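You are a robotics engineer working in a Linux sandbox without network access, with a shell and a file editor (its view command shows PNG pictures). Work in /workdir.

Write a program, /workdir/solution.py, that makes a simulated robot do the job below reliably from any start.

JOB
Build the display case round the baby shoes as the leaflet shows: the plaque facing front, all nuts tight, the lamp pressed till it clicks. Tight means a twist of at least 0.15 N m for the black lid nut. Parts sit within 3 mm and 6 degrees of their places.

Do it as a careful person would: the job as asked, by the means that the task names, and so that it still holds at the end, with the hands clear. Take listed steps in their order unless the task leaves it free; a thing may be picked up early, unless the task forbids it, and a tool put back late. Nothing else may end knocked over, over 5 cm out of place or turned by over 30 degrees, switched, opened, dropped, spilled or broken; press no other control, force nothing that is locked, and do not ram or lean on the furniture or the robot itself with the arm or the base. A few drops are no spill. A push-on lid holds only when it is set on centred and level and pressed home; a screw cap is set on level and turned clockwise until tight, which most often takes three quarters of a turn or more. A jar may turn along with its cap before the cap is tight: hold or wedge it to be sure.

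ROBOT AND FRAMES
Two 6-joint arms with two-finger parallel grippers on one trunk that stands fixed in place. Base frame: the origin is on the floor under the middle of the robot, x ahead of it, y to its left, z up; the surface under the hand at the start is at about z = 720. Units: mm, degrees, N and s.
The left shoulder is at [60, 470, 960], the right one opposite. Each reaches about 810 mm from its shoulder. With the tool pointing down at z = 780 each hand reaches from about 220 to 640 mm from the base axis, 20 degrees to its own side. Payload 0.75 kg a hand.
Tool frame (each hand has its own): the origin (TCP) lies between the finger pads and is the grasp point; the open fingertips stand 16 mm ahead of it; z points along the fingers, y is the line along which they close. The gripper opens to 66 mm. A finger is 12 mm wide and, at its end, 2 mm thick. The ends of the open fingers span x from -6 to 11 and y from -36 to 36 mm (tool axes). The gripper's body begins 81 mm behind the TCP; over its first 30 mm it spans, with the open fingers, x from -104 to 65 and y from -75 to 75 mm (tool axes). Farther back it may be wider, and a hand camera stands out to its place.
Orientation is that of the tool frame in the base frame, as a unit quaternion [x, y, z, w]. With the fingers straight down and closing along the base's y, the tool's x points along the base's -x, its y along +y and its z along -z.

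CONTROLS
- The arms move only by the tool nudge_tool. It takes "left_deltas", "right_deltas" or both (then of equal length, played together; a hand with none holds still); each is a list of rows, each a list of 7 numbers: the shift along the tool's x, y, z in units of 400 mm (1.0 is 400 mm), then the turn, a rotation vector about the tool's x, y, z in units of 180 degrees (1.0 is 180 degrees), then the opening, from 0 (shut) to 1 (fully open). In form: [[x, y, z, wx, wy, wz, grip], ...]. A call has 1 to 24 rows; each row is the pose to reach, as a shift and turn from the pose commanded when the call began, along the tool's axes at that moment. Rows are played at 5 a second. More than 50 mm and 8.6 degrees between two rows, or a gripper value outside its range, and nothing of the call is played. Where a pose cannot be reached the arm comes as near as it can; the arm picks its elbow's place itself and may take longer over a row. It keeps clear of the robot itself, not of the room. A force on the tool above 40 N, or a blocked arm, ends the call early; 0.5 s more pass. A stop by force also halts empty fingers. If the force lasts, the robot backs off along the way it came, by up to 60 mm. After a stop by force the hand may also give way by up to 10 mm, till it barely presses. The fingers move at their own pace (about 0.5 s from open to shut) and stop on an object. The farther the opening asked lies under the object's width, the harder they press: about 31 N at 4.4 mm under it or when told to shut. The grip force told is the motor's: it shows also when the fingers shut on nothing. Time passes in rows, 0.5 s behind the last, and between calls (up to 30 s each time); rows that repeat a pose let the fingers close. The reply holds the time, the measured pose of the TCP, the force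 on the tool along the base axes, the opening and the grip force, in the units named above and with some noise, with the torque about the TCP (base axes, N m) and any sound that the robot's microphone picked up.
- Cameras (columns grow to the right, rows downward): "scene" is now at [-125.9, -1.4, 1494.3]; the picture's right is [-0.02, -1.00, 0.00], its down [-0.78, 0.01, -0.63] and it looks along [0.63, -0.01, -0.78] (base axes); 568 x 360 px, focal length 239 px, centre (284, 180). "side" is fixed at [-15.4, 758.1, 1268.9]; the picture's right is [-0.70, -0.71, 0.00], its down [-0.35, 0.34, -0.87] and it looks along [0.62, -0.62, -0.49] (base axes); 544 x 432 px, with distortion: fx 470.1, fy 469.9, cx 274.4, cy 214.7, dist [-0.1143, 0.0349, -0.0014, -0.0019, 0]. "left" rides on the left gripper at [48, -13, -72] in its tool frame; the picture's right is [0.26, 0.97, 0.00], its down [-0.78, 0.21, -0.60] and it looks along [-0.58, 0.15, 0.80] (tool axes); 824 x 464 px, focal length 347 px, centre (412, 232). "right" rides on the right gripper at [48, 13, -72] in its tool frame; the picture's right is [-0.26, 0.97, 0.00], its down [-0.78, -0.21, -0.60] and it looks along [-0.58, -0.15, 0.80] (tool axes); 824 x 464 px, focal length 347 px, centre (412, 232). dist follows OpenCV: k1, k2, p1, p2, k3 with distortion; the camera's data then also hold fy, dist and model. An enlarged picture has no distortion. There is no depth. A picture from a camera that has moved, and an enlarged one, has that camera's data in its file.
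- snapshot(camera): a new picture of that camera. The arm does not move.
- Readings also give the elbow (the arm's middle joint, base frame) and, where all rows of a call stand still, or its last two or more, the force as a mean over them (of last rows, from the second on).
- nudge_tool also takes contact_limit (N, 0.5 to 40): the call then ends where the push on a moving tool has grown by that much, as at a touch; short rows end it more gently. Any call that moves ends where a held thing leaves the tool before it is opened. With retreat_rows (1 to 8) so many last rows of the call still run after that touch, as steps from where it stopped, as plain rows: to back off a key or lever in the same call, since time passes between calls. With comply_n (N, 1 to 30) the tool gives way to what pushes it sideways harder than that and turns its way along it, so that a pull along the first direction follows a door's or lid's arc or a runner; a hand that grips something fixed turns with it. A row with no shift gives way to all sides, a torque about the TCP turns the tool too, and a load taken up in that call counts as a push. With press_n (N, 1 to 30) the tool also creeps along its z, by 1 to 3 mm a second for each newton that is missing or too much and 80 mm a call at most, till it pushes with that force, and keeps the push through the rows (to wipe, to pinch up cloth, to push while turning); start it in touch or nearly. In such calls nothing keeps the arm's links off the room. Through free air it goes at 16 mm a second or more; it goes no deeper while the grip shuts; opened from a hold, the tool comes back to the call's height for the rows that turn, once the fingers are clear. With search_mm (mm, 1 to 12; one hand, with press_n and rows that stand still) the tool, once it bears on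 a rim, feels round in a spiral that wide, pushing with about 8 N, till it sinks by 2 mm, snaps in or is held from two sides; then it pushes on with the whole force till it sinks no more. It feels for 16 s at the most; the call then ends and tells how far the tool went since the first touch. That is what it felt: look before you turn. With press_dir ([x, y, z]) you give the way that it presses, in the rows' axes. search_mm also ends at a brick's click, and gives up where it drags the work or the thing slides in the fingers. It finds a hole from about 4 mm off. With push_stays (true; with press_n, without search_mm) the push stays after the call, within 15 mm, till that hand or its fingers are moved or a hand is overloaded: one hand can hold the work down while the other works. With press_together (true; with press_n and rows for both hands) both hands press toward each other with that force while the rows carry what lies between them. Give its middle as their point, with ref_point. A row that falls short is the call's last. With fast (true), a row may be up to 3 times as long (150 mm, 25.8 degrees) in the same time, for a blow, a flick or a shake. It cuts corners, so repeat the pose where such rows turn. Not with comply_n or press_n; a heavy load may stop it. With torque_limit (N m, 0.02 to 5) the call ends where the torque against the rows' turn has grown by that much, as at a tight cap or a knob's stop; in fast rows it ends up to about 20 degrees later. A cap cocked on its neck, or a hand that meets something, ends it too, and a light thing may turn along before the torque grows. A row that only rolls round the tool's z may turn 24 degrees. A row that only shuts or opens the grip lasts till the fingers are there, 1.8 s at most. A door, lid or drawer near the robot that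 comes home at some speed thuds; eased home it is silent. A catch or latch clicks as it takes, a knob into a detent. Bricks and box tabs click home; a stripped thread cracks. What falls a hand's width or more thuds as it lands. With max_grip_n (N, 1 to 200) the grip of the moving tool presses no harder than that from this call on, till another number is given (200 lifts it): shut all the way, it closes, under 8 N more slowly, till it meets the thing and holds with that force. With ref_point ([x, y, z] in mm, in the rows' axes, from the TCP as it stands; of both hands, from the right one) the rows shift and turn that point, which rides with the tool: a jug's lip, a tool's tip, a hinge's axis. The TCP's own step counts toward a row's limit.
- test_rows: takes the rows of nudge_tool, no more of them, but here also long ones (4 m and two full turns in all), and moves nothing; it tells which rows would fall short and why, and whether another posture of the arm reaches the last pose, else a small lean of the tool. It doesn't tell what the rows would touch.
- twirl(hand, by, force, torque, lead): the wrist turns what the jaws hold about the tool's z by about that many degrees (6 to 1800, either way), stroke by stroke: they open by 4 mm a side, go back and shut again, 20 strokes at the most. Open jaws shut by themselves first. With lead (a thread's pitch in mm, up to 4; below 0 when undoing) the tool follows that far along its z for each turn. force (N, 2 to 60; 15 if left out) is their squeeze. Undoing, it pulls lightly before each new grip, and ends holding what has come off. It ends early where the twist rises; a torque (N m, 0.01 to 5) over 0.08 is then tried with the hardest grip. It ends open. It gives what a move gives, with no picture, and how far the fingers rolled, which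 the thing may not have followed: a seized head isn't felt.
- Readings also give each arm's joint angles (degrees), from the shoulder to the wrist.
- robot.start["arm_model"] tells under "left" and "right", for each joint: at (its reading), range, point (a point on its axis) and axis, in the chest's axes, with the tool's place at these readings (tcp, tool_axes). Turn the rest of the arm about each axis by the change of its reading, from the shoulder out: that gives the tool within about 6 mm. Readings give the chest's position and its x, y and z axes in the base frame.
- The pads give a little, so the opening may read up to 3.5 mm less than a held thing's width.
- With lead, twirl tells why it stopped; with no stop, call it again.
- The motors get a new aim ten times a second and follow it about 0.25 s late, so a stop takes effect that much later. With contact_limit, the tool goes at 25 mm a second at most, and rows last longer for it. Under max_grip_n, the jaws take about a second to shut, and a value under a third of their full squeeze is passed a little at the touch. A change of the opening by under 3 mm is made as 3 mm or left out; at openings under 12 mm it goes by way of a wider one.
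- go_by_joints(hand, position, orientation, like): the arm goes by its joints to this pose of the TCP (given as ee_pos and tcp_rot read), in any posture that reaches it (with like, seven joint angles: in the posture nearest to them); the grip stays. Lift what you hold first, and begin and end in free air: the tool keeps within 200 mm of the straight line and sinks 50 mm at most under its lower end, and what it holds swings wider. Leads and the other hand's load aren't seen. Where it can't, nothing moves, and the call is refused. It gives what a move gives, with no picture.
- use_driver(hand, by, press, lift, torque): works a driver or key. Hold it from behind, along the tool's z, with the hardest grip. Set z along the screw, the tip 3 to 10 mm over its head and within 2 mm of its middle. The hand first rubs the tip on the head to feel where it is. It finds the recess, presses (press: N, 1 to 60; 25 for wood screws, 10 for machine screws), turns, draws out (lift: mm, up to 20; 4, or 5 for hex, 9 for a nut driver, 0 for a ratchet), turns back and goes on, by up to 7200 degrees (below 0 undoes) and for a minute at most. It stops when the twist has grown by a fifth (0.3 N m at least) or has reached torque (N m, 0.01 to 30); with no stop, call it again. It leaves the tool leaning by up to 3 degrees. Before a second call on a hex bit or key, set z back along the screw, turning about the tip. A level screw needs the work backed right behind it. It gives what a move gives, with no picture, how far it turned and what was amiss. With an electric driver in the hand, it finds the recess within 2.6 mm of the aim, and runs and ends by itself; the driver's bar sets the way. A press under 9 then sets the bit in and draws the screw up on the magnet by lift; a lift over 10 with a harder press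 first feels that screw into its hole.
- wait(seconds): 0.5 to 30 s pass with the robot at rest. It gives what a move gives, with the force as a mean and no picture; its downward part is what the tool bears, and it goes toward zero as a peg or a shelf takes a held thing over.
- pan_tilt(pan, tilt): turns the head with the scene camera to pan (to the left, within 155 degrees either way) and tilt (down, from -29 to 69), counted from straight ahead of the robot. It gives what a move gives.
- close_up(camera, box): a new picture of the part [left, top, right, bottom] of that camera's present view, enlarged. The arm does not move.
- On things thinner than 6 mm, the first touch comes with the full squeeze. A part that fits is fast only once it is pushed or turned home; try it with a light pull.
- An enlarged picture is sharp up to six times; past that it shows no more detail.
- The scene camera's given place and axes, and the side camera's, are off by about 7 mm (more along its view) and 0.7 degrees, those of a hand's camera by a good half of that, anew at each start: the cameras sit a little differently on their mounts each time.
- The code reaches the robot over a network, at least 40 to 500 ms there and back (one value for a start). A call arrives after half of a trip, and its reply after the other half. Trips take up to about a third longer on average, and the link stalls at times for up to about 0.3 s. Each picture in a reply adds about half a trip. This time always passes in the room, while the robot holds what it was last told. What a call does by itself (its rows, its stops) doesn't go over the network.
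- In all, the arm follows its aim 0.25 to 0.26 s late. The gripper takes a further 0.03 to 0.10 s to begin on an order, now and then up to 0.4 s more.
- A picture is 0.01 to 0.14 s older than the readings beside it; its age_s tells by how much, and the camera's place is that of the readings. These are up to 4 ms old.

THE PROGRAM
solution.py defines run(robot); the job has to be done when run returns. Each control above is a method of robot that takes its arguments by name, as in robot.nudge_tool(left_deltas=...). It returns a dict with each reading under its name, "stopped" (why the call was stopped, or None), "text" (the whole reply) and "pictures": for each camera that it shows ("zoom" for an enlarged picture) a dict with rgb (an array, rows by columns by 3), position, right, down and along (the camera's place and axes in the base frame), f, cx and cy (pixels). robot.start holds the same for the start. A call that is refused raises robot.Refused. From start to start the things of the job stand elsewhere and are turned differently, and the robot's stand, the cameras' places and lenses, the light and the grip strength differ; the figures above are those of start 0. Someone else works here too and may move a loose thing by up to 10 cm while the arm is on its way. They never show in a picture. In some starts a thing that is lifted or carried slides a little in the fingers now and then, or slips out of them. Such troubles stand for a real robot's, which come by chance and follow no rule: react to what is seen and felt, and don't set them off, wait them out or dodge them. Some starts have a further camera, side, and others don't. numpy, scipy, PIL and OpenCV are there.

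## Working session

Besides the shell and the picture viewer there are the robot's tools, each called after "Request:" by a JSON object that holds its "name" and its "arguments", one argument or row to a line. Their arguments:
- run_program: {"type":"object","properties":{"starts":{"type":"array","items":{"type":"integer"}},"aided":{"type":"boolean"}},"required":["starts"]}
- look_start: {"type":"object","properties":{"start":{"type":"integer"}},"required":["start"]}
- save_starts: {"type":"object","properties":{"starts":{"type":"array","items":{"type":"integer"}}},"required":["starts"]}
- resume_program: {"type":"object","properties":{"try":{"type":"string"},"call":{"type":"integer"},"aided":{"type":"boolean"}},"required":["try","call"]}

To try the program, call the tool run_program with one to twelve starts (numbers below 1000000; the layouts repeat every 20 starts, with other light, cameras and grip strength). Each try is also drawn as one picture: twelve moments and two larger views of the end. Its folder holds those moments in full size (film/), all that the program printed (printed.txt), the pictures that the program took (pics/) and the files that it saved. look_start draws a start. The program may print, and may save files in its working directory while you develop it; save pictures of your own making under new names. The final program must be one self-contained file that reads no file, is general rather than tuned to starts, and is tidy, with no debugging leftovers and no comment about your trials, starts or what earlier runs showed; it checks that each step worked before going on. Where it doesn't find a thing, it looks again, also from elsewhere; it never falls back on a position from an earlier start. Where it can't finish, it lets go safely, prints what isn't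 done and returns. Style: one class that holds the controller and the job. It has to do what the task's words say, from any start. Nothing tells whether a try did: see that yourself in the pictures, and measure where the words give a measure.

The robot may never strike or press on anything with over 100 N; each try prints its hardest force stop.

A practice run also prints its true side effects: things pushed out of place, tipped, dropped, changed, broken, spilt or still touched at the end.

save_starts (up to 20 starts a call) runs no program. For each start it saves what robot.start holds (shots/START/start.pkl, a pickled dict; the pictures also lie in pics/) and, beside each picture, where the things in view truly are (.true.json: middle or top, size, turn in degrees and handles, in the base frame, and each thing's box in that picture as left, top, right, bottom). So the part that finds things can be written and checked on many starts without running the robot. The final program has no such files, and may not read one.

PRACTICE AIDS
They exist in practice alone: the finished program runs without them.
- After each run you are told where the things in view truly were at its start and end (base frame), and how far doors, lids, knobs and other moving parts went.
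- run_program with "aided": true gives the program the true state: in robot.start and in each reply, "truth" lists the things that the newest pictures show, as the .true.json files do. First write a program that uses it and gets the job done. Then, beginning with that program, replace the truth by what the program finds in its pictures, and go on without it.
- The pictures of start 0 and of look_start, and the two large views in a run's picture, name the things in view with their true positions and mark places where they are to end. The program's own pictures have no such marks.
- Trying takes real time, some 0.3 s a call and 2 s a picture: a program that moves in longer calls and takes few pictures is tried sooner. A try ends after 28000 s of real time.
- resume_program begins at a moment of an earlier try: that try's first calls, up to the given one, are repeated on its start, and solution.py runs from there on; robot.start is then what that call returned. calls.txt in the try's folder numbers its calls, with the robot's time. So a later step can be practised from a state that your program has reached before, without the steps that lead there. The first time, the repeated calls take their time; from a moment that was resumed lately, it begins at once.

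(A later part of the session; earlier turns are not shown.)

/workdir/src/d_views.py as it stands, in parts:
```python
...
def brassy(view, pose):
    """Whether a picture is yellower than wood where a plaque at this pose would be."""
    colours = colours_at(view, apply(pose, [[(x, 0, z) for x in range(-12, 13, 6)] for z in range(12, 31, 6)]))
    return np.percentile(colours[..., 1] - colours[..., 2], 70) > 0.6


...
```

```bash
cd /workdir; cat src/e_parts.py src/g_motion.py
```

```text
# ---------------------------------------------------------------- the kit

TABLE, MAT_HEIGHT, BASE_HEIGHT, MAT_SIZE = 720.0, 10.0, 22.0, np.array([291.0, 829.5])
RODS = [(70, -105), (70, 105), (-70, -105), (-70, 105)]
ROD_TOP, POST_TOP, LID_THICKNESS, RING_TOP = 92.0, 76.5, 5.0, 17.0
ROOF = POST_TOP + LID_THICKNESS
MIRROR = np.array([1, -1, 1])


def kind(name, model, solids, period, grain=2.5, stand=None, **more):
    """A kind of thing. Its frame lies in the middle of its foot, and it looks the same after a turn by period.

    It is searched for by its mark and known by its portrait, which includes the stand that it is delivered in;
    raised is its foot's height over the mat there, and faint the least contrast of its edges.
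    A fit has to match better than sure to find it, and better than good to follow it.
    holds are the points where the pads may take it, turns and tilts the hand's directions, width what the pads then span.
    feet are the points that have to find an opening, within play.
    One that tumbles is small enough to stand anywhere, and after a fall it may be tipped by the angles topples.
    """
    portrait, solids = model if stand is None else np.vstack([model, stand]), np.vstack(solids)
    usual = dict(portrait=portrait, mark=portrait, stand_solids=NOTHING, raised=0.0, faint=4.0, good=0.45, sure=0.58, clear=False,
                 pane=False, tumbles=False, topples=(), turns=(0, 180), tilts=range(-55, 56, 5), grasps=None,
                 feet=[(0, 0, 0)], play=0.7)
    return Record(name=name, model=model, solids=solids, period=period, grain=grain, height=solids[..., 2].max(initial=0),
                  **{**usual, **more})


def base_kind():
    """The base's frame lies in the middle of its top. Its hollows are kept by their middles, since parts come to cover them."""
    side = np.array([[0, -45.0], [17.1, -33.6], [24.1, -16.2], [27.05, 10.9], [20.1, 75.6], [15.6, 86.2], [0, 96.7]])
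    sole = np.vstack([side, side[-2:0:-1] * [-1, 1]])
    hollows = {(x, 26): rim(sole + [x, 0], 0, DARK) for x in (32, -32)}
    hollows[28, -71], hollows[-36, -71] = rim(rectangle(25.6, 25.6, 28, -71), 0), rim(rectangle(5.2, 41.2, -36, -71), 0, BRIGHT)
    body = [prism(rectangle(170, 240), -BASE_HEIGHT, 0, REDDISH)[:8]]
    for x, y in RODS:
        hollows[x, y] = np.vstack([rim(rectangle(21.2, 21.2, x, y), 0), prism(circle(2.7, x, y), 5, 76)[48:]])
        body.append(prism(circle(3, x, y), 79, 90)[48:])
    solids = [block((170, 240, BASE_HEIGHT), low=-BASE_HEIGHT)] + [block((3.5, 3.5, ROD_TOP), x, y) for x, y in RODS]
    return kind('base', np.vstack(body + list(hollows.values())), solids, 360, 6.0, raised=BASE_HEIGHT, body=body, hollows=hollows)


def shoe_kind():
    skin = np.array([[-64, 0, 10], [-62, 11, 12], [-51, 18.5, 13], [-23, 19.3, 9], [25.7, 23.8, 11], [41, 22.1, 12],
                     [53.5, 17.2, 13], [62.3, 8.8, 16], [65.1, 0, 16.5], [-63.1, 0, 45.5], [-59.7, 8.2, 45.2], [-50, 15, 39.4],
                     [-24.7, 15.8, 37.4], [-8.5, 14.3, 40.7], [39, 18.5, 23.6], [54.3, 10.8, 23.6]])
    collar = np.array([[-14.8, 0, 44.6], [-11.9, 10.1, 43.3], [-23.1, 12.8, 37.8], [-36.1, 13.2, 35.4], [-49.1, 11.2, 40.5],
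                       [-56.9, 6, 44.4], [-59.5, 0, 45]])
    badge = np.array([[-15.5, 19.1, 12.9], [9, 21.6, 13.6], [14.3, 20.7, 25.6], [16.8, 15.1, 33.1], [-7, 14.7, 41.2],
                      [-14.1, 19.7, 20.5], [-15.5, 19.1, 12.9]])
    outward = unit([0, 1, 0.3])
    model = [rounded(np.vstack([skin, skin[skin[:, 1] > 0] * MIRROR]), BRIGHT),
             border(np.vstack([collar, (collar * MIRROR)[-2::-1]]), Z, DARK),
             border(badge[::-1], outward, DARK), border(badge * MIRROR, outward * MIRROR, DARK)]
    solids = [block((128, 45, 23)), wedge((-64, 40, -21, 21, 23), (-63, -5, -14, 14, 45))]
    return kind('shoe', np.vstack(model), solids, 360, 4.0, holds=[(x, 0, 14) for x in (0, -15, 15, -30, 30, -42, 42)], width=43.0, good=0.35,
                feet=[(60, 0, 0), (-60, 0, 0)], play=1.5)


def post_kind():
    quarter = np.array([(10, 2.75), (10, 10), (2.75, 10), (2.75, 5.8), (-2.75, 5.8)])
    outline = np.vstack([quarter @ np.linalg.matrix_power([[0, 1], [-1, 0]], k) for k in range(4)])
    model = [prism(outline, 0, 81, weight=2.5)[:20], rim(circle(3.6, sides=12), 81, BRIGHT, 2.5), prism(rectangle(20, 20), 0, 81)[4:]]
    for out in (X, Y, -X, -Y):
        for across in (2.75, -2.75):
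            ends = 10 * out + across * np.cross(Z, out) + np.outer([0, 81], Z)
            model.append(border(ends[::int(np.sign(across))], out, DARK))
    return kind('post', np.vstack(model), [block((20, 20, 81))], 90, 2.0, holds=[(0, 0, 55), (0, 0, 70)],
                turns=range(0, 360, 45), tilts=range(-55, 91, 5), width=20.0, topples=(90, 68))


def pane_kind(name, length, tone=None):
    """A clear pane is searched for by its rack, the other one by its tone. Seen edge on, a pane shows its profile."""
    blocks, outline = [(x, y) for y in (-6, 6) for x in (-45, 45)], rectangle(length, 4)
    if tone is None:
        rack = np.vstack([prism(rectangle(13, 8, x, y), 0, 17, YELLOWISH)[:4] for x, y in blocks])
        model, profile = (prism(outline, 0, 75, ANY, shows, crease=ANY) for shows in (TINTED, ALWAYS))
        looks = dict(grain=3.0, portrait=np.vstack([profile, rack]), mark=rack, faint=2.0, good=0.3, clear=True)
    else:
        model = profile = prism(outline, 0, 75, crease=ANY)
        looks = dict(grain=5.0, **dict.fromkeys(('mark', 'portrait'), prism(outline, 0, 75, tone, crease=ANY)))
    holds = [(x, 0, z) for z in (57, 66) for x in (0, -15, 15, -30, 30, -45, 45, -60, 60) if abs(x) < length / 2 - 15]
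    return kind(name, model, [block((length, 4, 75))], 180, pane=True, profile=profile, holds=holds, width=4.0,
                stand_solids=np.vstack([block((13, 8, 17), x, y) for x, y in blocks]), **looks)


def lid_kind():
    ring = [prism(circle(23.9, sides=32), LID_THICKNESS, RING_TOP, BRIGHT, weight=2.0)[:32],
            rim(circle(19.4, sides=32), RING_TOP, BRIGHT, 2.0)]
    plate = [prism(rectangle(170, 240), 0, LID_THICKNESS, ANY, ALWAYS, crease=ANY)[:8]]
    holes = [patch(circle(4.2, x, y, 12), z, ANY) for x, y in RODS for z in (0, LID_THICKNESS)]
    return kind('lid', np.vstack(ring + plate + holes), [block((170, 240, LID_THICKNESS)), block((40, 40, RING_TOP))], 180, 2.0,
                faint=2.0, clear=True, good=0.3, raised=12.0, stand_solids=block((130, 150, 12), low=-12), mark=np.vstack(ring),
                holds=[(0, 0, 12.5)], turns=range(0, 360, 15), width=47.8, tilts=range(-35, 36, 5),
                feet=[(x, y, 0) for x, y in RODS], play=1.1)


def nut_kind():
    """Seen from straight above, the nut's top may shine as bright as the mat."""
    body, bore = prism(circle(10.87), 0, 11, DARK), circle(3.2, sides=12)
    model, portrait = [prism(circle(10.87), 0, 11)[:24], body[24:], rim(bore, 11, BRIGHT, 2.5)], np.vstack([body, rim(bore, 11, BRIGHT)])
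    return kind('nut', np.vstack(model), [block((19, 19, 11))], 0, portrait=portrait, mark=portrait, faint=2.5, good=0.43, sure=0.78,
                holds=[(0, 0, 7.5)], turns=range(0, 360, 15), width=21.5, tumbles=True, topples=(90,))


BASE, SHOE, POST, LID, NUT = base_kind(), shoe_kind(), post_kind(), lid_kind(), nut_kind()
MAT = kind('mat', patch(rectangle(*MAT_SIZE), 0, -YELLOWISH), [block((*MAT_SIZE, MAT_HEIGHT), low=-MAT_HEIGHT)], 180, good=0.3)
SHORT_PANE, LONG_PANE, PANEL = pane_kind('short pane', 127), pane_kind('long pane', 197), pane_kind('green panel', 197, GREENISH)
PLAQUE = kind('plaque', prism(rectangle(40, 4), 0, 32, YELLOWISH), [block((40, 4, 32))], 360, 2.0,
              stand=prism(rectangle(54, 24), 0, 8, YELLOWISH)[:8], stand_solids=block((54, 24, 8)),
              holds=[(x, 0, 21) for x in (0, -10, 10)], width=4.0, topples=(90,))
CUBE = kind('cube', prism(rectangle(23.7, 23.7), 0, 23.9, REDDISH), [block((24, 24, 24))], 90, holds=[(0, 0, 17)],
            turns=range(0, 360, 90), width=24.0, tumbles=True)
LAMP = kind('lamp', np.vstack([prism(circle(19.2), 0, 21, BRIGHT), patch(circle(6, sides=12), 23.3, DARK, 2.0)]),
            [block((34, 34, 23.3))], 0, 3.0, holds=[(0, 0, 17)], turns=np.arange(0, 360, 7.5), width=38.2, good=0.4, sure=0.72,
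            tumbles=True, topples=(90,))
KIT = [(SHOE, 2), (PANEL, 1), (LID, 1), (POST, 4), (LONG_PANE, 1), (SHORT_PANE, 2), (PLAQUE, 1), (LAMP, 1), (NUT, 4), (CUBE, 1)]
TABLE_TOP = block((2000, 3000, 30), 1190, low=TABLE - 30)
TRUNK = np.vstack([block((336, 1200, 333), low=500)] + [block((150, 150, 500), 60, y, 500) for y in (470, -470)])
CASE = block((170, 240, ROOF))
LEAFLET = wedge((171, 366, -240, 400, -8), (296, 366, -240, 400, 262))


def place(sort, x, y, z, yaw, *mouths, proud=0.0):
    """Where a part belongs in the base's frame; at the heights mouths over that seat it has to find an opening.

    It stands proud of the seat until it is screwed or pressed home; rest is what is left of that.
    """
    seats = np.array([shift(x, y, z) @ spin(Z, yaw + turn) for turn in range(0, 360, sort.period or 15)])
    return Record(kind=sort, seats=seats, mouths=mouths, depth=max(mouths, default=0), proud=proud, rest=proud, turned=0.0,
                  guides=[], thing=None, done=False)


def leaflet_steps():
    """The places to be filled, step by step; a place's guides are those whose parts form its opening."""
    posts = [place(POST, x, y, -5.2, 0, ROD_TOP + 3.2, 4.3) for x, y in RODS]
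    panes = [place(sort, x, y, 0, yaw, POST_TOP) for sort, x, y, yaw in
             ((PANEL, 70, 0, 90), (SHORT_PANE, 0, 105, 0), (SHORT_PANE, 0, -105, 0), (LONG_PANE, -70, 0, 90))]
    for pane in panes:
        pane.guides = sorted(posts, key=lambda post: np.linalg.norm(post.seats[0, :2, 3] - pane.seats[0, :2, 3]))[:2]
    lid, nuts = place(LID, 0, 0, POST_TOP, 0, ROD_TOP - POST_TOP), [place(NUT, x, y, ROOF, 0, ROD_TOP - ROOF, proud=4) for x, y in RODS]
    lamp = place(LAMP, 0, 0, ROOF, 0, RING_TOP - LID_THICKNESS, proud=3)
    lamp.guides = [lid]
    return [[place(SHOE, x, 26, -3, -90, 4) for x in (32, -32)],
            [place(PLAQUE, -36, -71, -8, -90, 8), place(CUBE, 28, -71, -8, 0, 8)],
            posts, panes, [lid], nuts, [lamp]]


def lowest(sort, pose):
    """The height of the lowest point of a thing at this pose."""
    return apply(pose, np.vstack([*sort.solids, sort.model[:, :3]]))[:, 2].min()


def grasp_at(hold, turn, tilt):
    """The tool's pose with the pads on this point; a tilted hand holds a little higher, to keep its tips off the floor."""
    rise = 5.3 * np.cos(tilt * DEG) + 6.5 * np.sin(abs(tilt) * DEG) - 5.3
    return frame(np.asarray(hold) + rise * Z) @ spin(Z, turn) @ spin(Y, -tilt) @ DOWN @ frame(-PAD)


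def spare_grasps(sort):
    """Grasps for what lies awkwardly: a hemmed-in shoe with the hand leaned aside, and the fallen plaque by its edges."""
    if sort is SHOE:
        return [grasp_at((x, 0, 15), turn, tilt) @ frame(PAD) @ spin(X, lean) @ frame(-PAD)
                for x in (0, -25, 25) for turn in sort.turns for tilt in range(-40, 41, 10) for lean in (-13, -7, 7, 13)]
    return [spin(X, 90 * side) @ grasp_at((0, 20 * side, 4.8), turn, tilt)
            for side in (1, -1) for turn in (90, 270) for tilt in sort.tilts if sort is PLAQUE]


def grasps_of(sort):
    """The tool poses, in the thing's frame, at which the hand may take it, and what speaks against each."""
    if sort.grasps is None:
        choices, spare = list(itertools.product(np.array(sort.holds, float), sort.turns, sort.tilts)), spare_grasps(sort)
        costs = [np.sum((hold - sort.holds[0]) ** 2) / 1400 + (sort is POST and turn % 90 > 0 or sort.pane and hold[2] > 60)
                 for hold, turn, _ in choices]
        sort.grasps = np.array([grasp_at(*choice) for choice in choices] + spare), np.array(costs + [4.0] * len(spare))
    return sort.grasps


def span(sort, grasp):
    """What the pads span at a grasp."""
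    return 40.0 if sort is PLAQUE and abs(grasp[0, 1]) > 0.5 else sort.width


def opening_for(sort, grasp):
    return min(span(sort, grasp) + 20, OPEN)


def awkwardness(poses):
    """What speaks against a tilted hand, the more so if its camera is underneath."""
    tilt, dip = np.arccos(np.clip(-poses[..., 2, 2], -1, 1)) / DEG, np.arcsin(np.clip(-poses[..., 2, 0], 0, 1)) / DEG
    return (tilt / 40) ** 2 + dip / 80


def least_gap(sort):
    """The least opening that the fingers read with such a thing between them."""
    return max(sort.width * 0.75 - 3.5, 0.8)

    # ------------------------------------------------------------ moving an arm

    def take_readings(self, arm, reply):
        read = frame(reply[arm.name + '_ee_pos'], Rotation.from_quat(reply[arm.name + '_tcp_rot']).as_matrix())
        joints = backward(arm.shoulder, read)
        if arm.joints is not None:
            kept = np.exp(-np.linalg.norm(joints - arm.joints) / 40)
            arm.tool.pose = nudged(shift(), kept * step_between(shift(), arm.tool.pose))
            self.doubt[arm.tool.slot] *= kept
            self.doubt[:, arm.tool.slot] *= kept
            self.loosen(arm.tool, POSTURE_ERROR * np.sqrt(1 - kept ** 2))
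        arm.joints, arm.gap, arm.reply = joints, reply[arm.name + '_finger_gap'], reply
        for seat, axis, angle in zip(arm.seats, JOINT_AXES, joints):
            seat.turn = spin(axis, angle)

    def joints_for(self, arm, pose):
        """The joint readings at which the tool truly has this pose."""
        joints = backward(arm.shoulder, pose)
        for _ in range(3):
            true = np.eye(4)
            for seat, axis, angle in zip(arm.seats, JOINT_AXES, joints):
                true = true @ seat.pose @ spin(axis, angle)
            joints = backward(arm.shoulder, forward(arm.shoulder, joints) @ inverse(true @ arm.seats[6].pose @ arm.tool.pose) @ pose)
        return joints

    def aim_for(self, arm, joints, sense, push=0.0):
        """The pose to command so that the joints, coming in this sense, rest at these angles and the tool pushes down (N)."""
        trim = (arm.trim[0] * (1 - sense) + arm.trim[1] * (1 + sense)) / 2
        aim = joints - sag(joints) + sense * FRICTION_BAND - trim
        if push:
            tip = apply(where(arm.tool), PAD)
            levers = [np.cross(pose[:3, :3] @ axis, tip - pose[:3, 3])[2] for (_, pose), axis in zip(chain(arm.tool), JOINT_AXES)]
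            aim -= push * np.array(levers) / 1000 / STIFFNESS
        return forward(arm.shoulder, aim)

    def send(self, arm, aims, **options):
        """Plays commanded poses as rows."""
        rows = [(step_between(arm.command, aim) / [400, 400, 400, 180, 180, 180]).tolist() + [arm.opening / OPEN] for aim in aims]
        reply = self.robot.nudge_tool(**{arm.name + '_deltas': rows}, **options)
        self.take_readings(arm, reply)
        arm.command, arm.parked = aims[-1], False
        self.clicks += any(line.startswith('heard') and ('snap' in line or 'click' in line) for line in reply['text'].splitlines())
        reply['stopped'] = reply['stopped'] or ('out of reach' if 'out of reach' in reply['text'] else None)
        if reply['stopped']:
            arm.command, arm.in_step = self.aim_for(arm, arm.joints, np.zeros(6)), False
        if arm.held is not None and arm.gap < least_gap(arm.held.kind):
            thing, arm.held = arm.held, None
            self.lose(thing)
            raise RuntimeError(f'the {thing.kind.name} slipped out of the fingers')
        return reply

    def follow(self, arm, poses, learn=True, **options):
        """Takes the tool through true poses, one for each row; in free air it learns from how far it ends off the last."""
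        aims, joints = [arm.command], arm.joints
        for pose in poses:
            joints, before = self.joints_for(arm, pose), joints
            sense = np.clip((joints - before) / 0.04, -1, 1)
            last, step = aims[-1], step_between(aims[-1], self.aim_for(arm, joints, sense))
            pieces = int(max(np.linalg.norm(step[:3]) / 49, np.linalg.norm(step[3:]) / 8.4)) + 1
            aims += [nudged(last, step * (k + 1) / pieces) for k in range(pieces)]
        for first in range(1, len(aims), STROKE_ROWS + 1):
            reply = self.send(arm, aims[first:first + STROKE_ROWS + 1], **options)
            if reply['stopped']:
                return reply
        if learn and arm.in_step and np.abs(arm.joints - joints).max() < 2.5:
            arm.trim = np.clip(arm.trim + 0.6 * (arm.joints - joints) * np.array([3 - sense, 3 + sense]) / 4, -2, 2)
        return reply

    def line(self, start, end, pace):
        """Poses along a straight line, slower towards its end."""
        step = step_between(start, end)
        count = int(max(np.linalg.norm(step[:3]) / pace, np.linalg.norm(step[3:]) / 7)) + 2
        shares = np.minimum(np.arange(1, count + 1) / (count - 0.7), 1)
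        return [nudged(start, step * share) for share in shares]

    def move(self, arm, *goals, pace=30.0, **options):
        poses = [where(arm.tool)]
        for goal in goals:
            poses += self.line(poses[-1], goal, pace)
        return self.follow(arm, poses[1:], **options)

    def miss(self, arm, goal):
        return step_between(goal, where(arm.tool))

    def jump(self, arm, pose):
        """Goes by the joints, after which the commanded pose is known again."""
        arm.trim = np.zeros((2, 6))
        aim = self.aim_for(arm, self.joints_for(arm, pose), np.zeros(6))
        self.take_readings(arm, self.robot.go_by_joints(hand=arm.name, position=aim[:3, 3].tolist(),
                                                        orientation=Rotation.from_matrix(aim[:3, :3]).as_quat().tolist()))
        arm.command, arm.in_step = aim, True

    def set_opening(self, arm, opening, **options):
        arm.opening = float(np.clip(opening, 0, OPEN))
        return self.send(arm, [arm.command] * 2, **options)

    def load_solids(self, arm):
        """The gripper and what it holds, in the tool's frame."""
        load = NOTHING if arm.held is None else apply(arm.grip.pose @ arm.held.pose, arm.held.kind.solids)
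        return np.vstack([hand_solids(max(arm.gap, arm.opening), -arm.side), load])

    def within_reach(self, arm, pose):
        """The pose, drawn towards the shoulder as far as it has to be."""
        wrist = wrist_of(pose) - where(arm.seats[0])[:3, 3]
        share = np.sqrt(max(REACH ** 2 - wrist[2] ** 2, 0)) / np.linalg.norm(wrist[:2])
        return shift(*(wrist[:2] * min(share - 1, 0))) @ pose

    def swing(self, arm, start, end):
        """Poses along a straight line, on which the tool turns the way that its joints allow."""
        first, last = backward(arm.shoulder, start), backward(arm.shoulder, end)
        turn = last - first
        angle = max(np.linalg.norm(step_between(start, end)[3:]), abs(turn[5] - turn[0]))
        count = int(max(np.linalg.norm(end[:3, 3] - start[:3, 3]) / 36, angle / 7.5)) + 1
        return [self.within_reach(arm, frame(start[:3, 3] + (end[:3, 3] - start[:3, 3]) * share,
                                             forward(arm.shoulder, first + turn * share)[:3, :3]))
                for share in np.arange(1, count + 1) / count]

    def leaned(self, arm, poses):
        """Tool poses, leaned about the pads towards the shoulder as far as it takes to reach them, but by 10 degrees at most."""
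        shoulder, pads = where(arm.seats[0])[:3, 3], poses[..., :3, 3] + poses[..., :3, :3] @ PAD
        out, up = wrist_of(poses) - shoulder, wrist_of(poses) - pads
        angles = np.clip((np.linalg.norm(out, axis=-1, keepdims=True) - REACH + 2) / 180, 0, 10 * DEG)
        turns, leaned = Rotation.from_rotvec(unit(np.cross(out, up)) * angles).as_matrix(), poses.copy()
        leaned[..., :3, :3] = turns @ poses[..., :3, :3]
        leaned[..., :3, 3] = pads - leaned[..., :3, :3] @ PAD
        return leaned

    def travel(self, arm, goal):
        """Goes to a pose in free air, over the things on the table where they are in the way."""
        solids, obstacles = self.load_solids(arm), self.obstacles(arm.held)
        start, goal = where(arm.tool), self.within_reach(arm, goal)
        room = min(18, *(clearance(apply(pose, solids), obstacles, 25) - 1 for pose in (start, goal)))
        for rise in range(0, 220, 20):
            level = min(start[2, 3], goal[2, 3]) + rise
            ends = [self.within_reach(arm, shift(z=max(level - pose[2, 3], 0)) @ pose) for pose in (start, goal)]
            across = self.swing(arm, *ends)
            if all(clearance(apply(pose, solids), obstacles, 25) > max(room, 2) for pose in across):
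                break
        poses = self.line(start, ends[0], 30) if ends[0][2, 3] > start[2, 3] + 1 else []
        if not arm.in_step:
            if poses:
                self.follow(arm, poses)
            self.jump(arm, ends[0])
            poses = []
        arm.trim *= 0.7
        reply = self.follow(arm, poses + across + self.line(ends[1], goal, 30))
        if reply['stopped'] == 'out of reach' and np.linalg.norm(self.miss(arm, goal)[:3]) < 60:
            self.jump(arm, goal)
        elif reply['stopped']:
            raise RuntimeError(f'the {arm.name} arm was stopped on its way: {reply["stopped"]}')
        if arm.held is not None:
            self.loosen(arm.grip, [0.4, 0, 0.4, 0, 1, 0])

    def park(self, arm):
        pose = shift(300, 520 * arm.side, 1020) @ DOWN
        if self.mat is None:
            self.jump(arm, pose)
        elif not arm.parked:
            self.travel(arm, pose)
        arm.parked, arm.watched = True, []

    def other(self, arm):
        return self.arms[arm is self.arms[0]]

    def make_way(self, arm):
        """Parks the other arm, so that this one can work."""
        arm.watched = []
        self.park(self.other(arm))
```

```bash
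cd /workdir; cat src/h_plan.py; cat dev/log.py dev/r1.py dev/r2.py
```

```text
    # ------------------------------------------------------------ choosing hand and grasp

    def strain(self, arm, poses):
        """What speaks against these tool poses: infinite out of the arm's range, more near its end or an earlier failure."""
        shoulder = where(arm.seats[0])[:3, 3]
        flat = poses.reshape(-1, 4, 4)
        joints, stretch = backward(shoulder, flat), np.linalg.norm(wrist_of(flat) - shoulder, axis=1)
        spare = np.minimum(joints - JOINT_RANGES[:, 0], JOINT_RANGES[:, 1] - joints).min(1)
        cost = np.clip((stretch - REACH + 30) / 30, 0, None) ** 2 * 0.6 + np.clip(1 - spare / 12, 0, None) + np.abs(joints[:, 5]) / 600
        for failed in arm.shunned:
            cost += 2.5 * ((np.linalg.norm(flat[:, :3, 3] - failed[:3, 3], axis=1) < 25)
                           & (np.sum(flat[:, :3, :3] * failed[:3, :3], (1, 2)) > 1 + 2 * np.cos(25 * DEG)))
        return np.where((stretch < REACH) & (spare > 0), cost, np.inf).reshape(poses.shape[:-2])

    def crowding(self, arm, poses, opening, obstacles, own=NOTHING):
        """What speaks against the gripper at these poses; own is a thing that only the fingers may come near.

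        The arm keeps clear of the trunk by its readings, so there the pose as it would be read counts too.
        """
        hand, fingers, body = hand_solids(opening, -arm.side), np.inf, np.inf
        for pose in poses:
            solids = apply(pose, hand)
            fingers = min(fingers, clearance(solids[:4], obstacles))
            body = min(body, clearance(solids[4:], np.vstack([obstacles, own])))
            if solids[..., 0].min() < TRUNK[..., 0].max() + 50:
                body = min(body, clearance(apply(forward(arm.shoulder, self.joints_for(arm, pose)), hand), TRUNK))
            if fingers < 0.8 or body < 4:
                return np.inf
        return max(0, 1 - fingers / 7) * 1.5 + (1 - body / 15)

    def taking(self, arm, thing):
        """The hand's ways to take a thing where it stands: the strain of each grasp, and a function for its crowding."""
        sort, obstacles, at = thing.kind, self.obstacles(thing), where(thing)
        grasps, costs = grasps_of(sort)
        picks, own = self.leaned(arm, at @ grasps) if sort.pane or at[2, 2] < 0.5 else at @ grasps, apply(at, sort.solids)
        leans = np.linalg.norm(picks[:, :3, 2] - (at @ grasps)[:, :3, 2], axis=1) / DEG

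        @functools.cache
        def crowding(index):
            poses = [picks[index], picks[index] @ shift(z=-35)]
            return min((self.crowding(arm, poses, opening, obstacles, own) + cost, opening)
                       for opening, cost in ((opening_for(sort, grasps[index]), 0), (span(sort, grasps[index]) + 11, 0.7)))

        return costs + awkwardness(picks) + leans + np.maximum(self.strain(arm, picks), self.strain(arm, shift(z=25) @ picks)), crowding

    def setting(self, arm, thing, spot):
        """The same for setting it down at a place, for each grasp and seat."""
        grasps, costs = grasps_of(thing.kind)
        sets, obstacles = (where(self.base) @ spot.seats) @ grasps[:, None], self.obstacles(thing)
        known = {}

        def crowding(index, seat):
            pose = sets[index, seat]
            key = tuple(pose.round(2).ravel())
            if key not in known:
                known[key] = self.crowding(arm, [pose, pose @ shift(z=-30)], span(thing.kind, grasps[index]) + 6, obstacles)
            return known[key]

        strain = np.maximum(self.strain(arm, sets), self.strain(arm, shift(z=spot.depth + 12) @ sets))
        return costs[:, None] + awkwardness(sets) + strain, crowding

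    def direct_plan(self, arm, thing, spot, limit):
        """The best way for one hand to bring a thing to a place, if it costs less than limit."""
        (take, at_take), (put, at_put), best = self.taking(arm, thing), self.setting(arm, thing, spot), None
        least = take + put.min(1)
        for index in np.argsort(least):
            if least[index] >= limit:
                break
            for seat in np.argsort(put[index]):
                cost = take[index] + at_take(index)[0] + put[index, seat]
                if cost >= limit:
                    break
                cost += at_put(index, seat)
                if cost < limit:
                    limit, best = cost, Record(cost=cost, thing=thing, arm=arm, grasp=grasps_of(thing.kind)[0][index],
                                               opening=at_take(index)[1], spot=spot, seat=spot.seats[seat], passing=None)
        return best

    def passing_plan(self, giver, taker, thing, spot, limit):
        """The best way to take a thing with one hand and pass it to the other."""
        (take, at_take), (put, at_put) = self.taking(giver, thing), self.setting(taker, thing, spot)
        grasps = grasps_of(thing.kind)[0]
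        if min(take) + put.min() + 2 >= limit:
            return None
        take = np.array([cost + at_take(index)[0] if cost < limit else np.inf for index, cost in enumerate(take)])
        for index, seat in np.argwhere(put < limit):
            put[index, seat] += at_put(index, seat)
        bodies = grasps[:, :3, 3] - 110 * grasps[:, :3, 2]
        total = np.where(np.linalg.norm(bodies[:, None] - bodies, axis=2) > 125, take[:, None] + put.min(1) + 2, np.inf)
        middle = frame(-np.mean(thing.kind.holds, 0))
        meetings = np.array([shift(x, y, 905) @ spin(Z, yaw) @ spin(Y, pitch) @ middle for x in (330, 380) for y in (-70, 0, 70)
                             for yaw in (-110, -90, -70, 70, 90, 110) for pitch in (-20, 0, 20)])
        for first, second in zip(*np.unravel_index(np.argsort(total, axis=None)[:6000], total.shape)):
            if total[first, second] >= limit:
                break
            giving, taking = ([apply(grasp @ shift(z=-back), hand_solids(opening_for(thing.kind, grasp), -arm.side)) for back in (0, 40)]
                              for grasp, arm in ((grasps[first], giver), (grasps[second], taker)))
            if clearance(giving[0], np.vstack(taking)) > 12 and clearance(giving[1], taking[0]) > 12:
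                strain = sum(self.strain(arm, meetings @ grasps[index] @ shift(z=-back))
                             for index, arm in ((first, giver), (second, taker)) for back in (0, 60))
                strain += np.abs(meetings[:, 2, 0])
                if np.isfinite(strain.min()):
                    passing = Record(arm=taker, grasp=grasps[second], meeting=meetings[strain.argmin()])
                    return Record(cost=total[first, second], thing=thing, arm=giver, grasp=grasps[first], opening=at_take(first)[1],
                                  spot=spot, seat=spot.seats[put[second].argmin()], passing=passing)
        return None

    def free_spots(self, thing):
        """Level places with room for a thing and the fingers: on the mat and, for a small thing, on the base or the lid."""
        size, base, obstacles = np.ptp(thing.kind.solids, axis=(0, 1)), where(self.base), self.obstacles(thing)
        spots = [(where(self.mat) @ shift(x, y) @ spin(Z, -90), 48) for x in range(-120, 121, 24) for y in range(-384, 385, 24)]
        if thing.kind.tumbles and self.placed(LID):
            spots += [(base @ shift(x, y, ROOF), 40) for x in (-22, 22) for y in (-62, 62)]
        if thing.kind.tumbles and not self.placed(POST):
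            spots += [(base @ shift(x, -104), 10) for x in (-10, 10, 30)]
        return [pose for pose, margin in spots if clearance(apply(pose, block((*size[:2] + margin, 10), low=3)), obstacles) > 0]

    def resting_place(self, sort, pose, *mouths):
        pose = inverse(where(self.base)) @ pose
        return place(sort, *pose[:3, 3], yaw_of(pose), *mouths)

    def relay_plan(self, giver, taker, thing, spot, limit):
        """The best way to set a thing down where the other hand can fetch it."""
        if self.taking(giver, thing)[0].min() + self.setting(taker, thing, spot)[0].min() + 2.5 >= limit:
            return None
        poses = sorted(self.free_spots(thing), key=lambda pose: max(np.linalg.norm(pose[:3, 3] - arm.shoulder) for arm in self.arms))
        home, best = thing.pose, None
        near, far = poses[:3] + poses[4:9:2], poses[12::8]
        for pose, yaw in itertools.product(near + far, range(0, thing.kind.period or 1, 30)):
            if best is not None and any(pose is other for other in far):
                break
            thing.pose = pose @ spin(Z, yaw)
            onward = self.direct_plan(taker, thing, spot, limit - 2.5)
            thing.pose = home
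            if onward is not None:
                rest, left = self.resting_place(thing.kind, pose @ spin(Z, yaw)), limit - 2.5 - onward.cost
                first = self.direct_plan(giver, thing, rest, left)
                if first is None and best is None and thing.kind is PLAQUE:
                    first = self.passing_plan(giver, self.other(giver), thing, rest, left)
                if first is not None:
                    first.cost += 2.5 + onward.cost
                    limit, best = first.cost, first
        return best

    def plan(self, things, spot):
        """The best way to get one of these things to a place, or None. Either end of a lying post may become its top."""
        ways, best = [(self.direct_plan, [arm]) for arm in self.arms], None
        ways += [(self.passing_plan, arms) for arms in itertools.permutations(self.arms) if not spot.kind.tumbles]
        ways += [(self.relay_plan, arms) for arms in itertools.product(self.arms, repeat=2) if spot.kind.tumbles or spot.kind.topples]
        for (planner, arms), thing in itertools.product(ways, things):
            home, either_way = thing.pose, thing.kind is POST and thing.pose[2, 2] < 0.5
            for thing.pose in (home, home @ shift(z=POST.height) @ spin(Y, 180)) if either_way else (home,):
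                if found := planner(*arms, thing, spot, 25.0 if best is None else best.cost):
                    best, found.pose = found, thing.pose
            thing.pose = home
        if best is not None:
            best.thing.pose = best.pose
        return best

    def walled_in(self, thing):
        """Whether no hand could take a loose thing once the case stands."""
        self.stands.append(apply(where(self.base), CASE))
        ways = [self.taking(arm, thing) for arm in self.arms]
        self.stands.pop()
        return not any(np.isfinite(crowding(index)[0]) for costs, crowding in ways for index in np.flatnonzero(np.isfinite(costs)))

    def escape_plan(self, thing):
        """The best way to move a thing to a free spot well away from the base."""
        case, best = apply(where(self.base), CASE), None
        poses = [pose for pose in self.free_spots(thing) if pose[0, 3] > 250 and clearance(apply(pose, thing.kind.solids), case, 45) >= 45]
        for pose, arm in itertools.product(sorted(poses, key=lambda pose: np.linalg.norm(pose[:2, 3] - case.mean(1)[0, :2]))[:8], self.arms):
            best = self.direct_plan(arm, thing, self.resting_place(thing.kind, pose), 25.0 if best is None else best.cost) or best
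        return best

    def turning_plan(self, spot):
        """The hand, and its grasps round a nut from first to last, for a long clockwise stroke with little tilt."""
        at, obstacles, best = where(self.base) @ spot.seats[0], self.obstacles(spot.thing), None
        for tilt, arm in itertools.product(sorted(range(-50, 51, 5), key=abs), self.arms):
            if best is not None and best.worth > 7.5 * STROKE_ROWS - 1.5 * abs(tilt):
                break
            grasps = np.array([grasp_at((0, 0, 8.5), turn, tilt) for turn in np.arange(0, -360, -7.5)])
            poses = at @ grasps
            costs = np.maximum(self.strain(arm, poses), self.strain(arm, shift(z=20) @ poses))
            for index in np.flatnonzero(np.isfinite(costs)):
                costs[index] += self.crowding(arm, [poses[index]], NUT.width + 12, obstacles)
            rolls = backward(arm.shoulder, poses)[:, 5]
            for first in np.flatnonzero(np.isfinite(costs)):
                run = (first + np.arange(STROKE_ROWS + 1)) % len(poses)
                run = run[np.cumprod(np.isfinite(costs[run]) & (np.abs(np.diff(rolls[run], prepend=rolls[first])) < 30)) > 0]
                worth = 7.5 * (len(run) - 1) - 1.5 * abs(tilt) - 10 * costs[run].mean()
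                if len(run) > 3 and (best is None or worth > best.worth):
                    best = Record(worth=worth, arm=arm, grasps=grasps[run])
        return best

    def vantage(self, arms, points, sides, worker=None):
        """The hand and pose from which these points are best seen, as nearly as may be from one of these sides, or None.

        It keeps away from the arm worker and from the room under it.
        """
        obstacles, best, limit = self.obstacles(), None, 12.0
        busy = NOTHING if worker is None else self.arm_solids(worker, True)
        screens = np.vstack([self.obstacles(worker and worker.held, opaque=True), busy])
        busy = np.vstack([busy - depth * Z for depth in (0, 55, 110)])
        options = np.array(list(itertools.product(range(0, 360, 15), range(-15, 61, 15), (230, 290, 350))))
        for arm in arms:
            lens, ray = arm.camera.pose[:3, 3], arm.camera.pose[:3, :3] @ unit([0, -0.3, 1])
            poses = np.array([frame(points.mean(0)) @ spin(Z, yaw) @ spin(Y, -tilt) @ DOWN @ frame(-lens - distance * ray)
                              for yaw, tilt, distance in options])
            costs = self.strain(arm, poses) + options[:, 2] / 200 + 6 * (1 + np.min(poses[:, :3, :3] @ ray @ unit(sides).T, 1))
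            if worker is not None:
                costs[(wrist_of(poses)[:, 1] - wrist_of(where(worker.tool))[1]) * arm.side < 80] = np.inf
            for index in np.argsort(costs):
                if costs[index] >= limit:
                    break
                hand, eye = apply(poses[index], hand_solids(OPEN, -arm.side)), apply(poses[index], lens)
                cost = costs[index] + 4 * hidden(points - eye, screens - eye).mean()
                if cost < limit and clearance(hand, obstacles, 30) >= 30 and clearance(hand, busy, 45) >= 45:
                    limit, best = cost, Record(arm=arm, pose=poses[index])
        return best
import pickle,time,os,traceback
np.set_printoptions(precision=1,suppress=True,linewidth=220)
class Spy:
    def __init__(s,robot,job): s.r,s.job,s.n,s.t=robot,job,0,0; s.start=robot.start; s.Refused=robot.Refused
    def __getattr__(s,name):
        def call(**kw):
            if getattr(s.job,'open_from',None):
                k,g=s.job.open_from; s.job.open_from=None
                for rows in (v for n,v in kw.items() if n.endswith('deltas')):
                    for row in rows[k:]: row[6]=g
            r=getattr(s.r,name)(**kw); s.n+=1; s.t=r.get('time_s',s.t)
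            extra={k:v for k,v in kw.items() if k not in('left_deltas','right_deltas','position','orientation','press_dir','camera','box')}
            if name not in('snapshot','close_up'):
                txt=' | '.join(l for l in r['text'].splitlines() if l.strip() and 'joints allow' not in l and not l.startswith(('time_s','left_','right_','chest','head pan')))
                if r['stopped'] or 'heard' in r['text'] or 'out of reach' in r['text']: s.job.note('   CALL',name,extra,'stopped',r['stopped'],txt[:500])
            return r
        return call
_fit=fit_edges
def fit_edges(view,model,*a,**k):
    Dev.used=model; return _fit(view,model,*a,**k)
class Dev(DisplayCase):
    def __init__(s,robot):
        s.f=open('log.txt','w'); os.makedirs('ov',exist_ok=True); s.robot=Spy(robot,s); s.cur=None; s.kept=[]; s.moves=[]
        if 'scene' not in robot.start.get('pictures',{}): robot.start['pictures']=pickle.load(open('/workdir/shots/0/start.pkl','rb'))['pictures']
        super().__init__(s.robot)
    def note(s,*a):
        print(f'[{s.robot.n} t{s.robot.t:.0f}]',*[np.round(x,2) if isinstance(x,(float,np.floating)) else x for x in a],file=s.f,flush=True)
    def snapshot(s,camera,box=None):
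        v=super().snapshot(camera,box); v.n=s.robot.n; return v
    def sight(s,view,thing,model=None):
        f=super().sight(view,thing,model); f.view,f.thing,f.model=view,thing,s.used; s.last=f; return f
    def believe(s,fit): s.last=fit; super().believe(fit)
    def observe(s,view,thing,loose=None,errors=None,model=None):
        start=inverse(where(view.camera))@where(thing)
        ok=super().observe(view,thing,loose,errors,model); f=s.last
        if f.shown>0: s.note('     see',view.camera.name,thing.kind.name,'ok' if ok else 'NO',f'm{f.match:.2f} n{f.shown:.0f}',f.step,'sd',np.sqrt(np.diag(f.doubt)))
        if hasattr(view,'n') and f.shown>0:
            to=inverse(where(view.camera))
            solids=apply(to,np.vstack([s.obstacles(thing,True)]+[s.arm_solids(a,a.camera is not view.camera) for a in s.arms if thing.parent is not a.tool]))
            if s.cur is None or s.cur[0] is not view: s.cur=(view,np.ascontiguousarray(view.image[...,::-1]))
            im=s.cur[1]
            for u in visible_samples(view,f.model,f.pose,solids,5).pixels.round().astype(int): im[u[1]:u[1]+2,u[0]:u[0]+2]=((0,255,0) if thing is s.base else (255,255,0)) if ok else (0,0,255)
            cv2.putText(im,str(view.n),(4,20),0,.7,(255,0,255),2); cv2.imwrite(f'ov/{view.n:04d}.jpg',im,[1,85])
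            s.kept.append(dict(n=view.n,f=view.f,centre=view.centre,name=thing.kind.name,start=start,prior=f.prior,pose=f.pose,ok=ok,match=f.match,solids=solids.astype(np.float32),held=any(a.held is thing for a in s.arms),cam=view.camera.name,gap=[a.gap for a in s.arms],tool=[to@where(a.tool) for a in s.arms]))
        return ok
    def plan(s,things,spot):
        p=super().plan(things,spot)
        if p: s.note('PLAN',spot.kind.name,spot.seats[0][:3,3],p.arm.name,'tilt',-np.degrees(np.arcsin(p.grasp[2,0])),'hold',apply(p.grasp,PAD),'cost',p.cost,'pass' if p.passing else '', 'relay' if p.spot is not spot else '')
        return p
    def follow(s,arm,poses,learn=True,**o):
        q0,tr=arm.joints.copy(),arm.trim.copy(); r=super().follow(arm,poses,learn,**o)
        s.moves.append(dict(n=s.robot.n,arm=arm.name,q0=q0,want=s.joints_for(arm,poses[-1]),prev=s.joints_for(arm,poses[-2]) if len(poses)>1 else q0,got=arm.joints.copy(),aim=backward(arm.shoulder,arm.command),trim=tr,learn=learn,miss=where(arm.tool)[:3,3]-poses[-1][:3,3],k=len(poses),held=arm.held and arm.held.kind.name,F=r[arm.name+'_force'],M=r[arm.name+'_torque'],step=arm.in_step))
        return r
    def save(s):
        class P(pickle.Pickler):
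            def persistent_id(_,o): return next((k for k,v in globals().items() if v is o),None) if isinstance(o,Record) and hasattr(o,'period') else None
        for a in s.arms: a.reply={k:v for k,v in a.reply.items() if k!='pictures'}
        P(open(f'ck{s.robot.n}.pkl','wb')).dump(({k:v for k,v in vars(s).items() if k not in('f','robot','cur','kept','last','moves','steps','survey','calibrate')},[[(p.thing,p.done,p.rest) for p in st] for st in s.steps],s.robot.n))
    def load(s,path):
        class U(pickle.Unpickler):
            def persistent_load(_,k): return globals()[k]
        d,th,s.robot.n=U(open(path,'rb')).load(); vars(s).update(d)
        for t in s.things+s.lost: vars(t).setdefault('known',True); vars(t).setdefault('askew',False); vars(t).setdefault('home',None); vars(t).setdefault('seen',True)
        for st,t in zip(s.steps,th):
            for p,x in zip(st,t): p.thing,p.done,p.rest=x
    def finish(s):
        pickle.dump(s.moves,open('moves.pkl','wb'))
        pickle.dump(s.kept,open('kept.pkl','wb')); s.note('END cpu',time.process_time())
    def persist(s,work,*a,**k):
        if work!=s.complete: return super().persist(work,*a,**k)
        spot=a[0]
        if spot.done or [p is spot for st in s.steps for p in st].index(True)>=s.upto: return
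        s.save()
        try: super().persist(work,*a,tries=5)
        except RuntimeError as e:
            s.note('FAIL',e)
            if not s.go_on: raise
            s.free_hands(); s.things=[t for t in s.things if not(t.kind is spot.kind and t.parent is None and t.home is not None)]; s.lost=[t for t in s.lost if t.kind is not spot.kind]
    drops=(); slips={}; fuse=None; upto=99; go_on=False
    def attach(s,arm,thing,grasp):
        super().attach(arm,thing,grasp); name=thing.kind.name
        s.grips=getattr(s,'grips',[])+[name]; s.fuse=s.slips.get((name,s.grips.count(name)))
    def send(s,arm,aims,**o):
        if arm.held is not None and s.fuse is not None:
            if len(aims)>=s.fuse:
                thing,k=arm.held,s.fuse; s.fuse=arm.held=None; s.open_from=(k-1,min(1,(arm.gap+9)/66))
                super().send(arm,aims[:k+1]); arm.opening=arm.gap; s.note('DROP',thing.kind.name,where(thing)[:3,3],where(thing)[:3,2]); s.lose(thing); raise RuntimeError('dropped on purpose')
            s.fuse-=len(aims)
        return super().send(arm,aims,**o)
    def pick(s,plan):
        super().pick(plan)
        if s.robot.n>2100: raise KeyboardInterrupt
        s.picked=getattr(s,'picked',[])+[plan.thing.kind.name]
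        for name,nth,tilt,axis,rise,aside in s.drops:
            if name==plan.thing.kind.name and s.picked.count(name)==nth:
                if axis is Z: s.base.pose=shift(*aside)@s.base.pose@spin(Z,tilt); s.note('DROP base belief'); continue
                arm=plan.arm; at=where(arm.tool); p=shift(*aside,rise)@frame(at[:3,3])@(spin(Y,tilt)@frame(turn=at[:3,:3]) if axis is None else frame(turn=at[:3,:3])@spin(axis,tilt))
                s.move(arm,s.within_reach(arm,p)); s.note('DROP',name,where(plan.thing)[:3,3],where(plan.thing)[:3,2])
                arm.held=None; s.set_opening(arm,min(66,arm.gap+(3 if plan.thing.kind.pane else 40))); s.lose(plan.thing); raise RuntimeError('dropped on purpose')
def attempt(job,resume=None):
    if resume: job.load(resume); job.survey=lambda:None; job.calibrate=lambda a:None; sv=vars(job).copy()
    try: job.build()
    except (Exception,KeyboardInterrupt): job.note('CRASH',traceback.format_exc()); print(traceback.format_exc())
    finally: job.finish()
DROPS={
 284:[('plaque',1,25,None,10,(-20,140)),('lid',1,0,None,-12,(4,-3))],
 286:[('shoe',2,20,X,30,(0,0)),('short pane',1,0,None,-14,(0,0))],
 288:[('green panel',1,0,None,-14,(0,8)),('short pane',2,0,None,-20,(0,-14))],
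 290:[('plaque',1,-25,None,10,(-10,100)),('long pane',1,0,None,-14,(0,0))],
 291:[('post',2,8,Z,0,(30,-50))],
 296:[('plaque',1,-25,None,10,(-30,80))],
}
def run(robot):
    Dev.drops=DROPS.get(int(os.getcwd().split('start')[-1]) if 'start' in os.getcwd() else 0,())
    attempt(Dev(robot))
def run(robot):
    n=int(os.getcwd().split('start')[-1]) if 'start' in os.getcwd() else 0
    g=np.random.default_rng(n); f=lambda:int(g.choice([4,6,9,12],p=[.3,.2,.25,.25]))
    Dev.slips={k:f() for k in [('shoe',1),('shoe',3),('plaque',1),('cube',1),('post',1),('post',3),('post',5)]} if n else {}
    Dev.upto,Dev.go_on=8,True
    if n%4==0 and n: Dev.upto=10; Dev.slips.update({('short pane',1):4})
    attempt(Dev(robot))
```

```bash
cd /workdir; sed -i 's/70) > 0.6$/70) > 0.5/' src/d_views.py; grep -n "70) >" src/d_views.py
(python3 dev/test_fall.py 023_start{304,319,302,307,314,316} > /tmp/f1.txt 2>&1 &) ; python3 dev/test_fall.py 023_start{306,303,308,301,312,317} > /tmp/f2.txt 2>&1; sleep 45; cat /tmp/f1.txt /tmp/f2.txt
```

```text
93:    return np.percentile(colours[..., 1] - colours[..., 2], 70) > 0.5
Still running in the background as job /tmp/bash_jobs.1000/d4b9c873c616 (pid 11546).
```

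```bash
sleep 120; cat /tmp/f1.txt /tmp/f2.txt; ps aux | grep test_fall | head
```

```text
304 42 shoe same 0.84 hFalse 5s
304 87 shoe NEW (array([ 395.6, -112.5,  763.7]), array([-0. , -0.3,  1. ]), array([ 1., -0.,  0.]), np.float64(0.81), True) 5s plan ('right', np.float64(2.2), False, False) | old None False
304 371 plaque NEW None 7s plan None | old ('183.5   1.8 -21.6', ' 0. -0.  1.', 'scene 0.66') False
304 484 cube same 0.93 hFalse 3s
304 540 post same 0.84 hFalse 42s
304 600 post same 0.87 hFalse 43s
304 655 post same 0.75 hFalse 37s
319 40 shoe same 0.80 hFalse 5s
319 86 shoe NEW (array([ 451.7, -101.1,  764.7]), array([-0. , -0.3,  1. ]), array([ 1., -0.,  0.]), np.float64(0.8), True) 4s plan ('right', np.float64(3.7), False, False) | old None False
319 364 plaque NEW (array([ 462. , -321.8,  747.7]), array([-0.4,  0.2,  0.9]), array([ 0.9, -0.1,  0.4]), np.float64(0.83), True) 9s plan ('right', np.float64(2.2), False, False) | old ('  -0.3 -365.3  -21.8', '0. 0. 1.', 'scene 0.68') True
319 408 cube same 0.85 hFalse 2s
319 666 post same 0.74 hFalse 45s
319 731 post same 0.82 hFalse 44s
319 797 post same 0.75 hFalse 39s
302 41 shoe same 0.83 hFalse 5s
302 90 shoe NEW (array([ 412.7, -130.6,  752.4]), array([-0.,  0.,  1.]), array([1., 0., 0.]), np.float64(0.83), False) 4s plan ('right', np.float64(4.8), False, False) | old ('   4.1 -235.9  -22. ', '-0.  0.  1.', 'scene 0.83') False
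302 149 plaque NEW (array([ 396.9, -167.5,  745.9]), array([-0.,  0.,  1.]), array([ 1., -0.,  0.]), np.float64(0.93), False) 9s plan ('right', np.float64(2.1), False, False) | old ('-113.2 -194.6  -32. ', '0. 0. 1.', 'right 0.77') False
302 215 cube same 0.69 hFalse 2s
302 262 post same 0.84 hFalse 39s
302 317 post same 0.84 hFalse 39s
307 42 shoe same 0.86 hFalse 6s
307 87 shoe same 0.85 hFalse 4s
307 133 plaque NEW None 8s plan None | old ('-113.9 -350.   -32. ', ' 0. -0.  1.', 'right 0.73') False
307 208 cube same 0.91 hFalse 4s
307 251 post same 0.82 hFalse 40s
307 313 post same 0.87 hFalse 36s
307 370 post same 0.92 hFalse 36s
314 40 shoe same 0.87 hFalse 6s
314 87 shoe same 0.84 hFalse 4s
314 133 plaque NEW (array([ 393.3, -341.2,  742.9]), array([ 0.2, -0.2,  1. ]), array([ 0.9,  0.4, -0.2]), np.float64(0.81), True) 8s plan ('right', np.float64(0.5), False, False) | old ('182.7  58.4 -21.8', ' 0. -0.  1.', 'scene 0.71') False
314 182 cube same 0.87 hFalse 3s
314 225 post same 0.84 hFalse 40s
314 282 post same 0.88 hFalse 37s
314 340 post same 0.80 hFalse 36s
316 40 shoe same 0.83 hFalse 5s
306 39 shoe NEW (array([ 360.4, -273.8,  752.5]), array([-0.,  0.,  1.]), array([1., 0., 0.]), np.float64(0.84), False) 6s plan ('right', np.float64(1.6), False, False) | old (' -72.5 -234.4  -22. ', '-0.  0.  1.', 'scene 0.84') False
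306 106 shoe same 0.82 hFalse 5s
306 150 plaque NEW (array([ 437.1, -406. ,  744.8]), array([-0.2,  0.1,  1. ]), array([ 1. , -0. ,  0.2]), np.float64(0.81), True) 9s plan ('right', np.float64(1.5), False, False) | old ('183.   -2.1 -21.6', ' 0. -0.  1.', 'scene 0.69') False
306 205 cube NEW (array([ 549.9, -380.7,  743.1]), array([-0.,  0.,  1.]), array([-0.5,  0.8, -0. ]), np.float64(0.77), True) 2s plan None | old (' 189.4 -232.4  -31.6', '-0.  0.  1.', 'right 0.62') False
306 355 post NEW (array([541.6, -73.4, 740.2]), array([ 0.3, -1. ,  0. ]), array([ 0., -0., -1.]), np.float64(0.66), False) 42s plan None | old ('122.6 -77.  -11.8', '-0.3  1.   0. ', 'scene 0.6') False
303 38 shoe same 0.86 hFalse 4s
303 84 shoe same 0.83 hFalse 3s
303 140 plaque NEW (array([ 422.2, -242.9,  732.1]), array([-1.,  0.,  0.]), array([0., 0., 1.]), np.float64(0.84), False) 9s plan ('right', np.float64(8.5), True, False) | old (' -15.1 -241.1  -19.9', '-1.  0.  0.', 'scene 0.84') False
303 229 cube same 0.75 hFalse 3s
303 286 post NEW (array([561.5, -31.8, 750.3]), array([ 0.3, -1. ,  0.1]), array([-0.6, -0.3, -0.8]), np.float64(0.72), True) 38s plan None | old None False
303 414 post NEW (array([596.5,  96.7, 770.4]), array([-0., -0.,  1.]), array([0.1, 1. , 0. ]), np.float64(0.84), False) 36s plan ('left', np.float64(1.8), False, False) | old ('144.2  98.1 -21.9', '-0. -0.  1.', 'scene 0.84') False
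303 482 post same 0.85 hFalse 39s
308 41 shoe same 0.82 hFalse 5s
308 100 shoe same 0.82 hFalse 4s
308 145 plaque same 0.89 hFalse 10s
308 194 cube same 0.86 hFalse 3s
308 237 post same 0.80 hFalse 38s
308 295 post same 0.81 hFalse 40s
308 355 post NEW (array([547.3, 110.7, 769.8]), array([-0.1, -0. ,  1. ]), array([-0.,  1.,  0.]), np.float64(0.77), True) 35s plan ('left', np.float64(2.7), False, False) | old None False
301 59 shoe same 0.87 hFalse 5s
301 103 shoe same 0.86 hFalse 4s
301 149 plaque NEW (array([ 352.9, -470.6,  746.7]), array([-0.3,  0.2,  0.9]), array([ 0.9, -0.1,  0.3]), np.float64(0.73), True) 9s plan ('right', np.float64(1.8), False, False) | old ('  -5.6 -362.8  -21.7', '-0.  0.  1.', 'scene 0.64') False
301 215 cube same 0.88 hFalse 2s
301 260 post same 0.91 hFalse 40s
301 318 post same 0.89 hFalse 37s
301 376 post same 0.84 hFalse 36s
312 42 shoe same 0.80 hFalse 6s
312 88 shoe same 0.81 hFalse 4s
312 134 plaque same 0.82 hFalse 9s
312 197 cube same 0.86 hFalse 3s
312 243 post same 0.82 hFalse 41s
312 299 post NEW (array([551. , -23.8, 771.8]), array([-0.3,  0. ,  0.9]), array([ 0.,  1., -0.]), np.float64(0.87), True) 35s plan ('left', np.float64(3.2), False, False) | old ('145.5  30.3 -21.8', '0. 0. 1.', 'scene 0.83') True
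312 357 post same 0.79 hFalse 34s
317 73 shoe NEW (array([ 302.8, -197.8,  752.5]), array([-0.,  0.,  1.]), array([1., 0., 0.]), np.float64(0.85), False) 6s plan ('right', np.float64(3.1), False, False) | old (' -54.1 -195.5  -21.9', '-0.  0.  1.', 'scene 0.85') False
317 131 shoe same 0.83 hFalse 4s
317 183 plaque same 0.92 hFalse 9s
317 231 cube same 0.84 hFalse 3s
agent    11580  0.0  0.0   4320  2612 ?        S    12:46   0:00 grep test_fall
```

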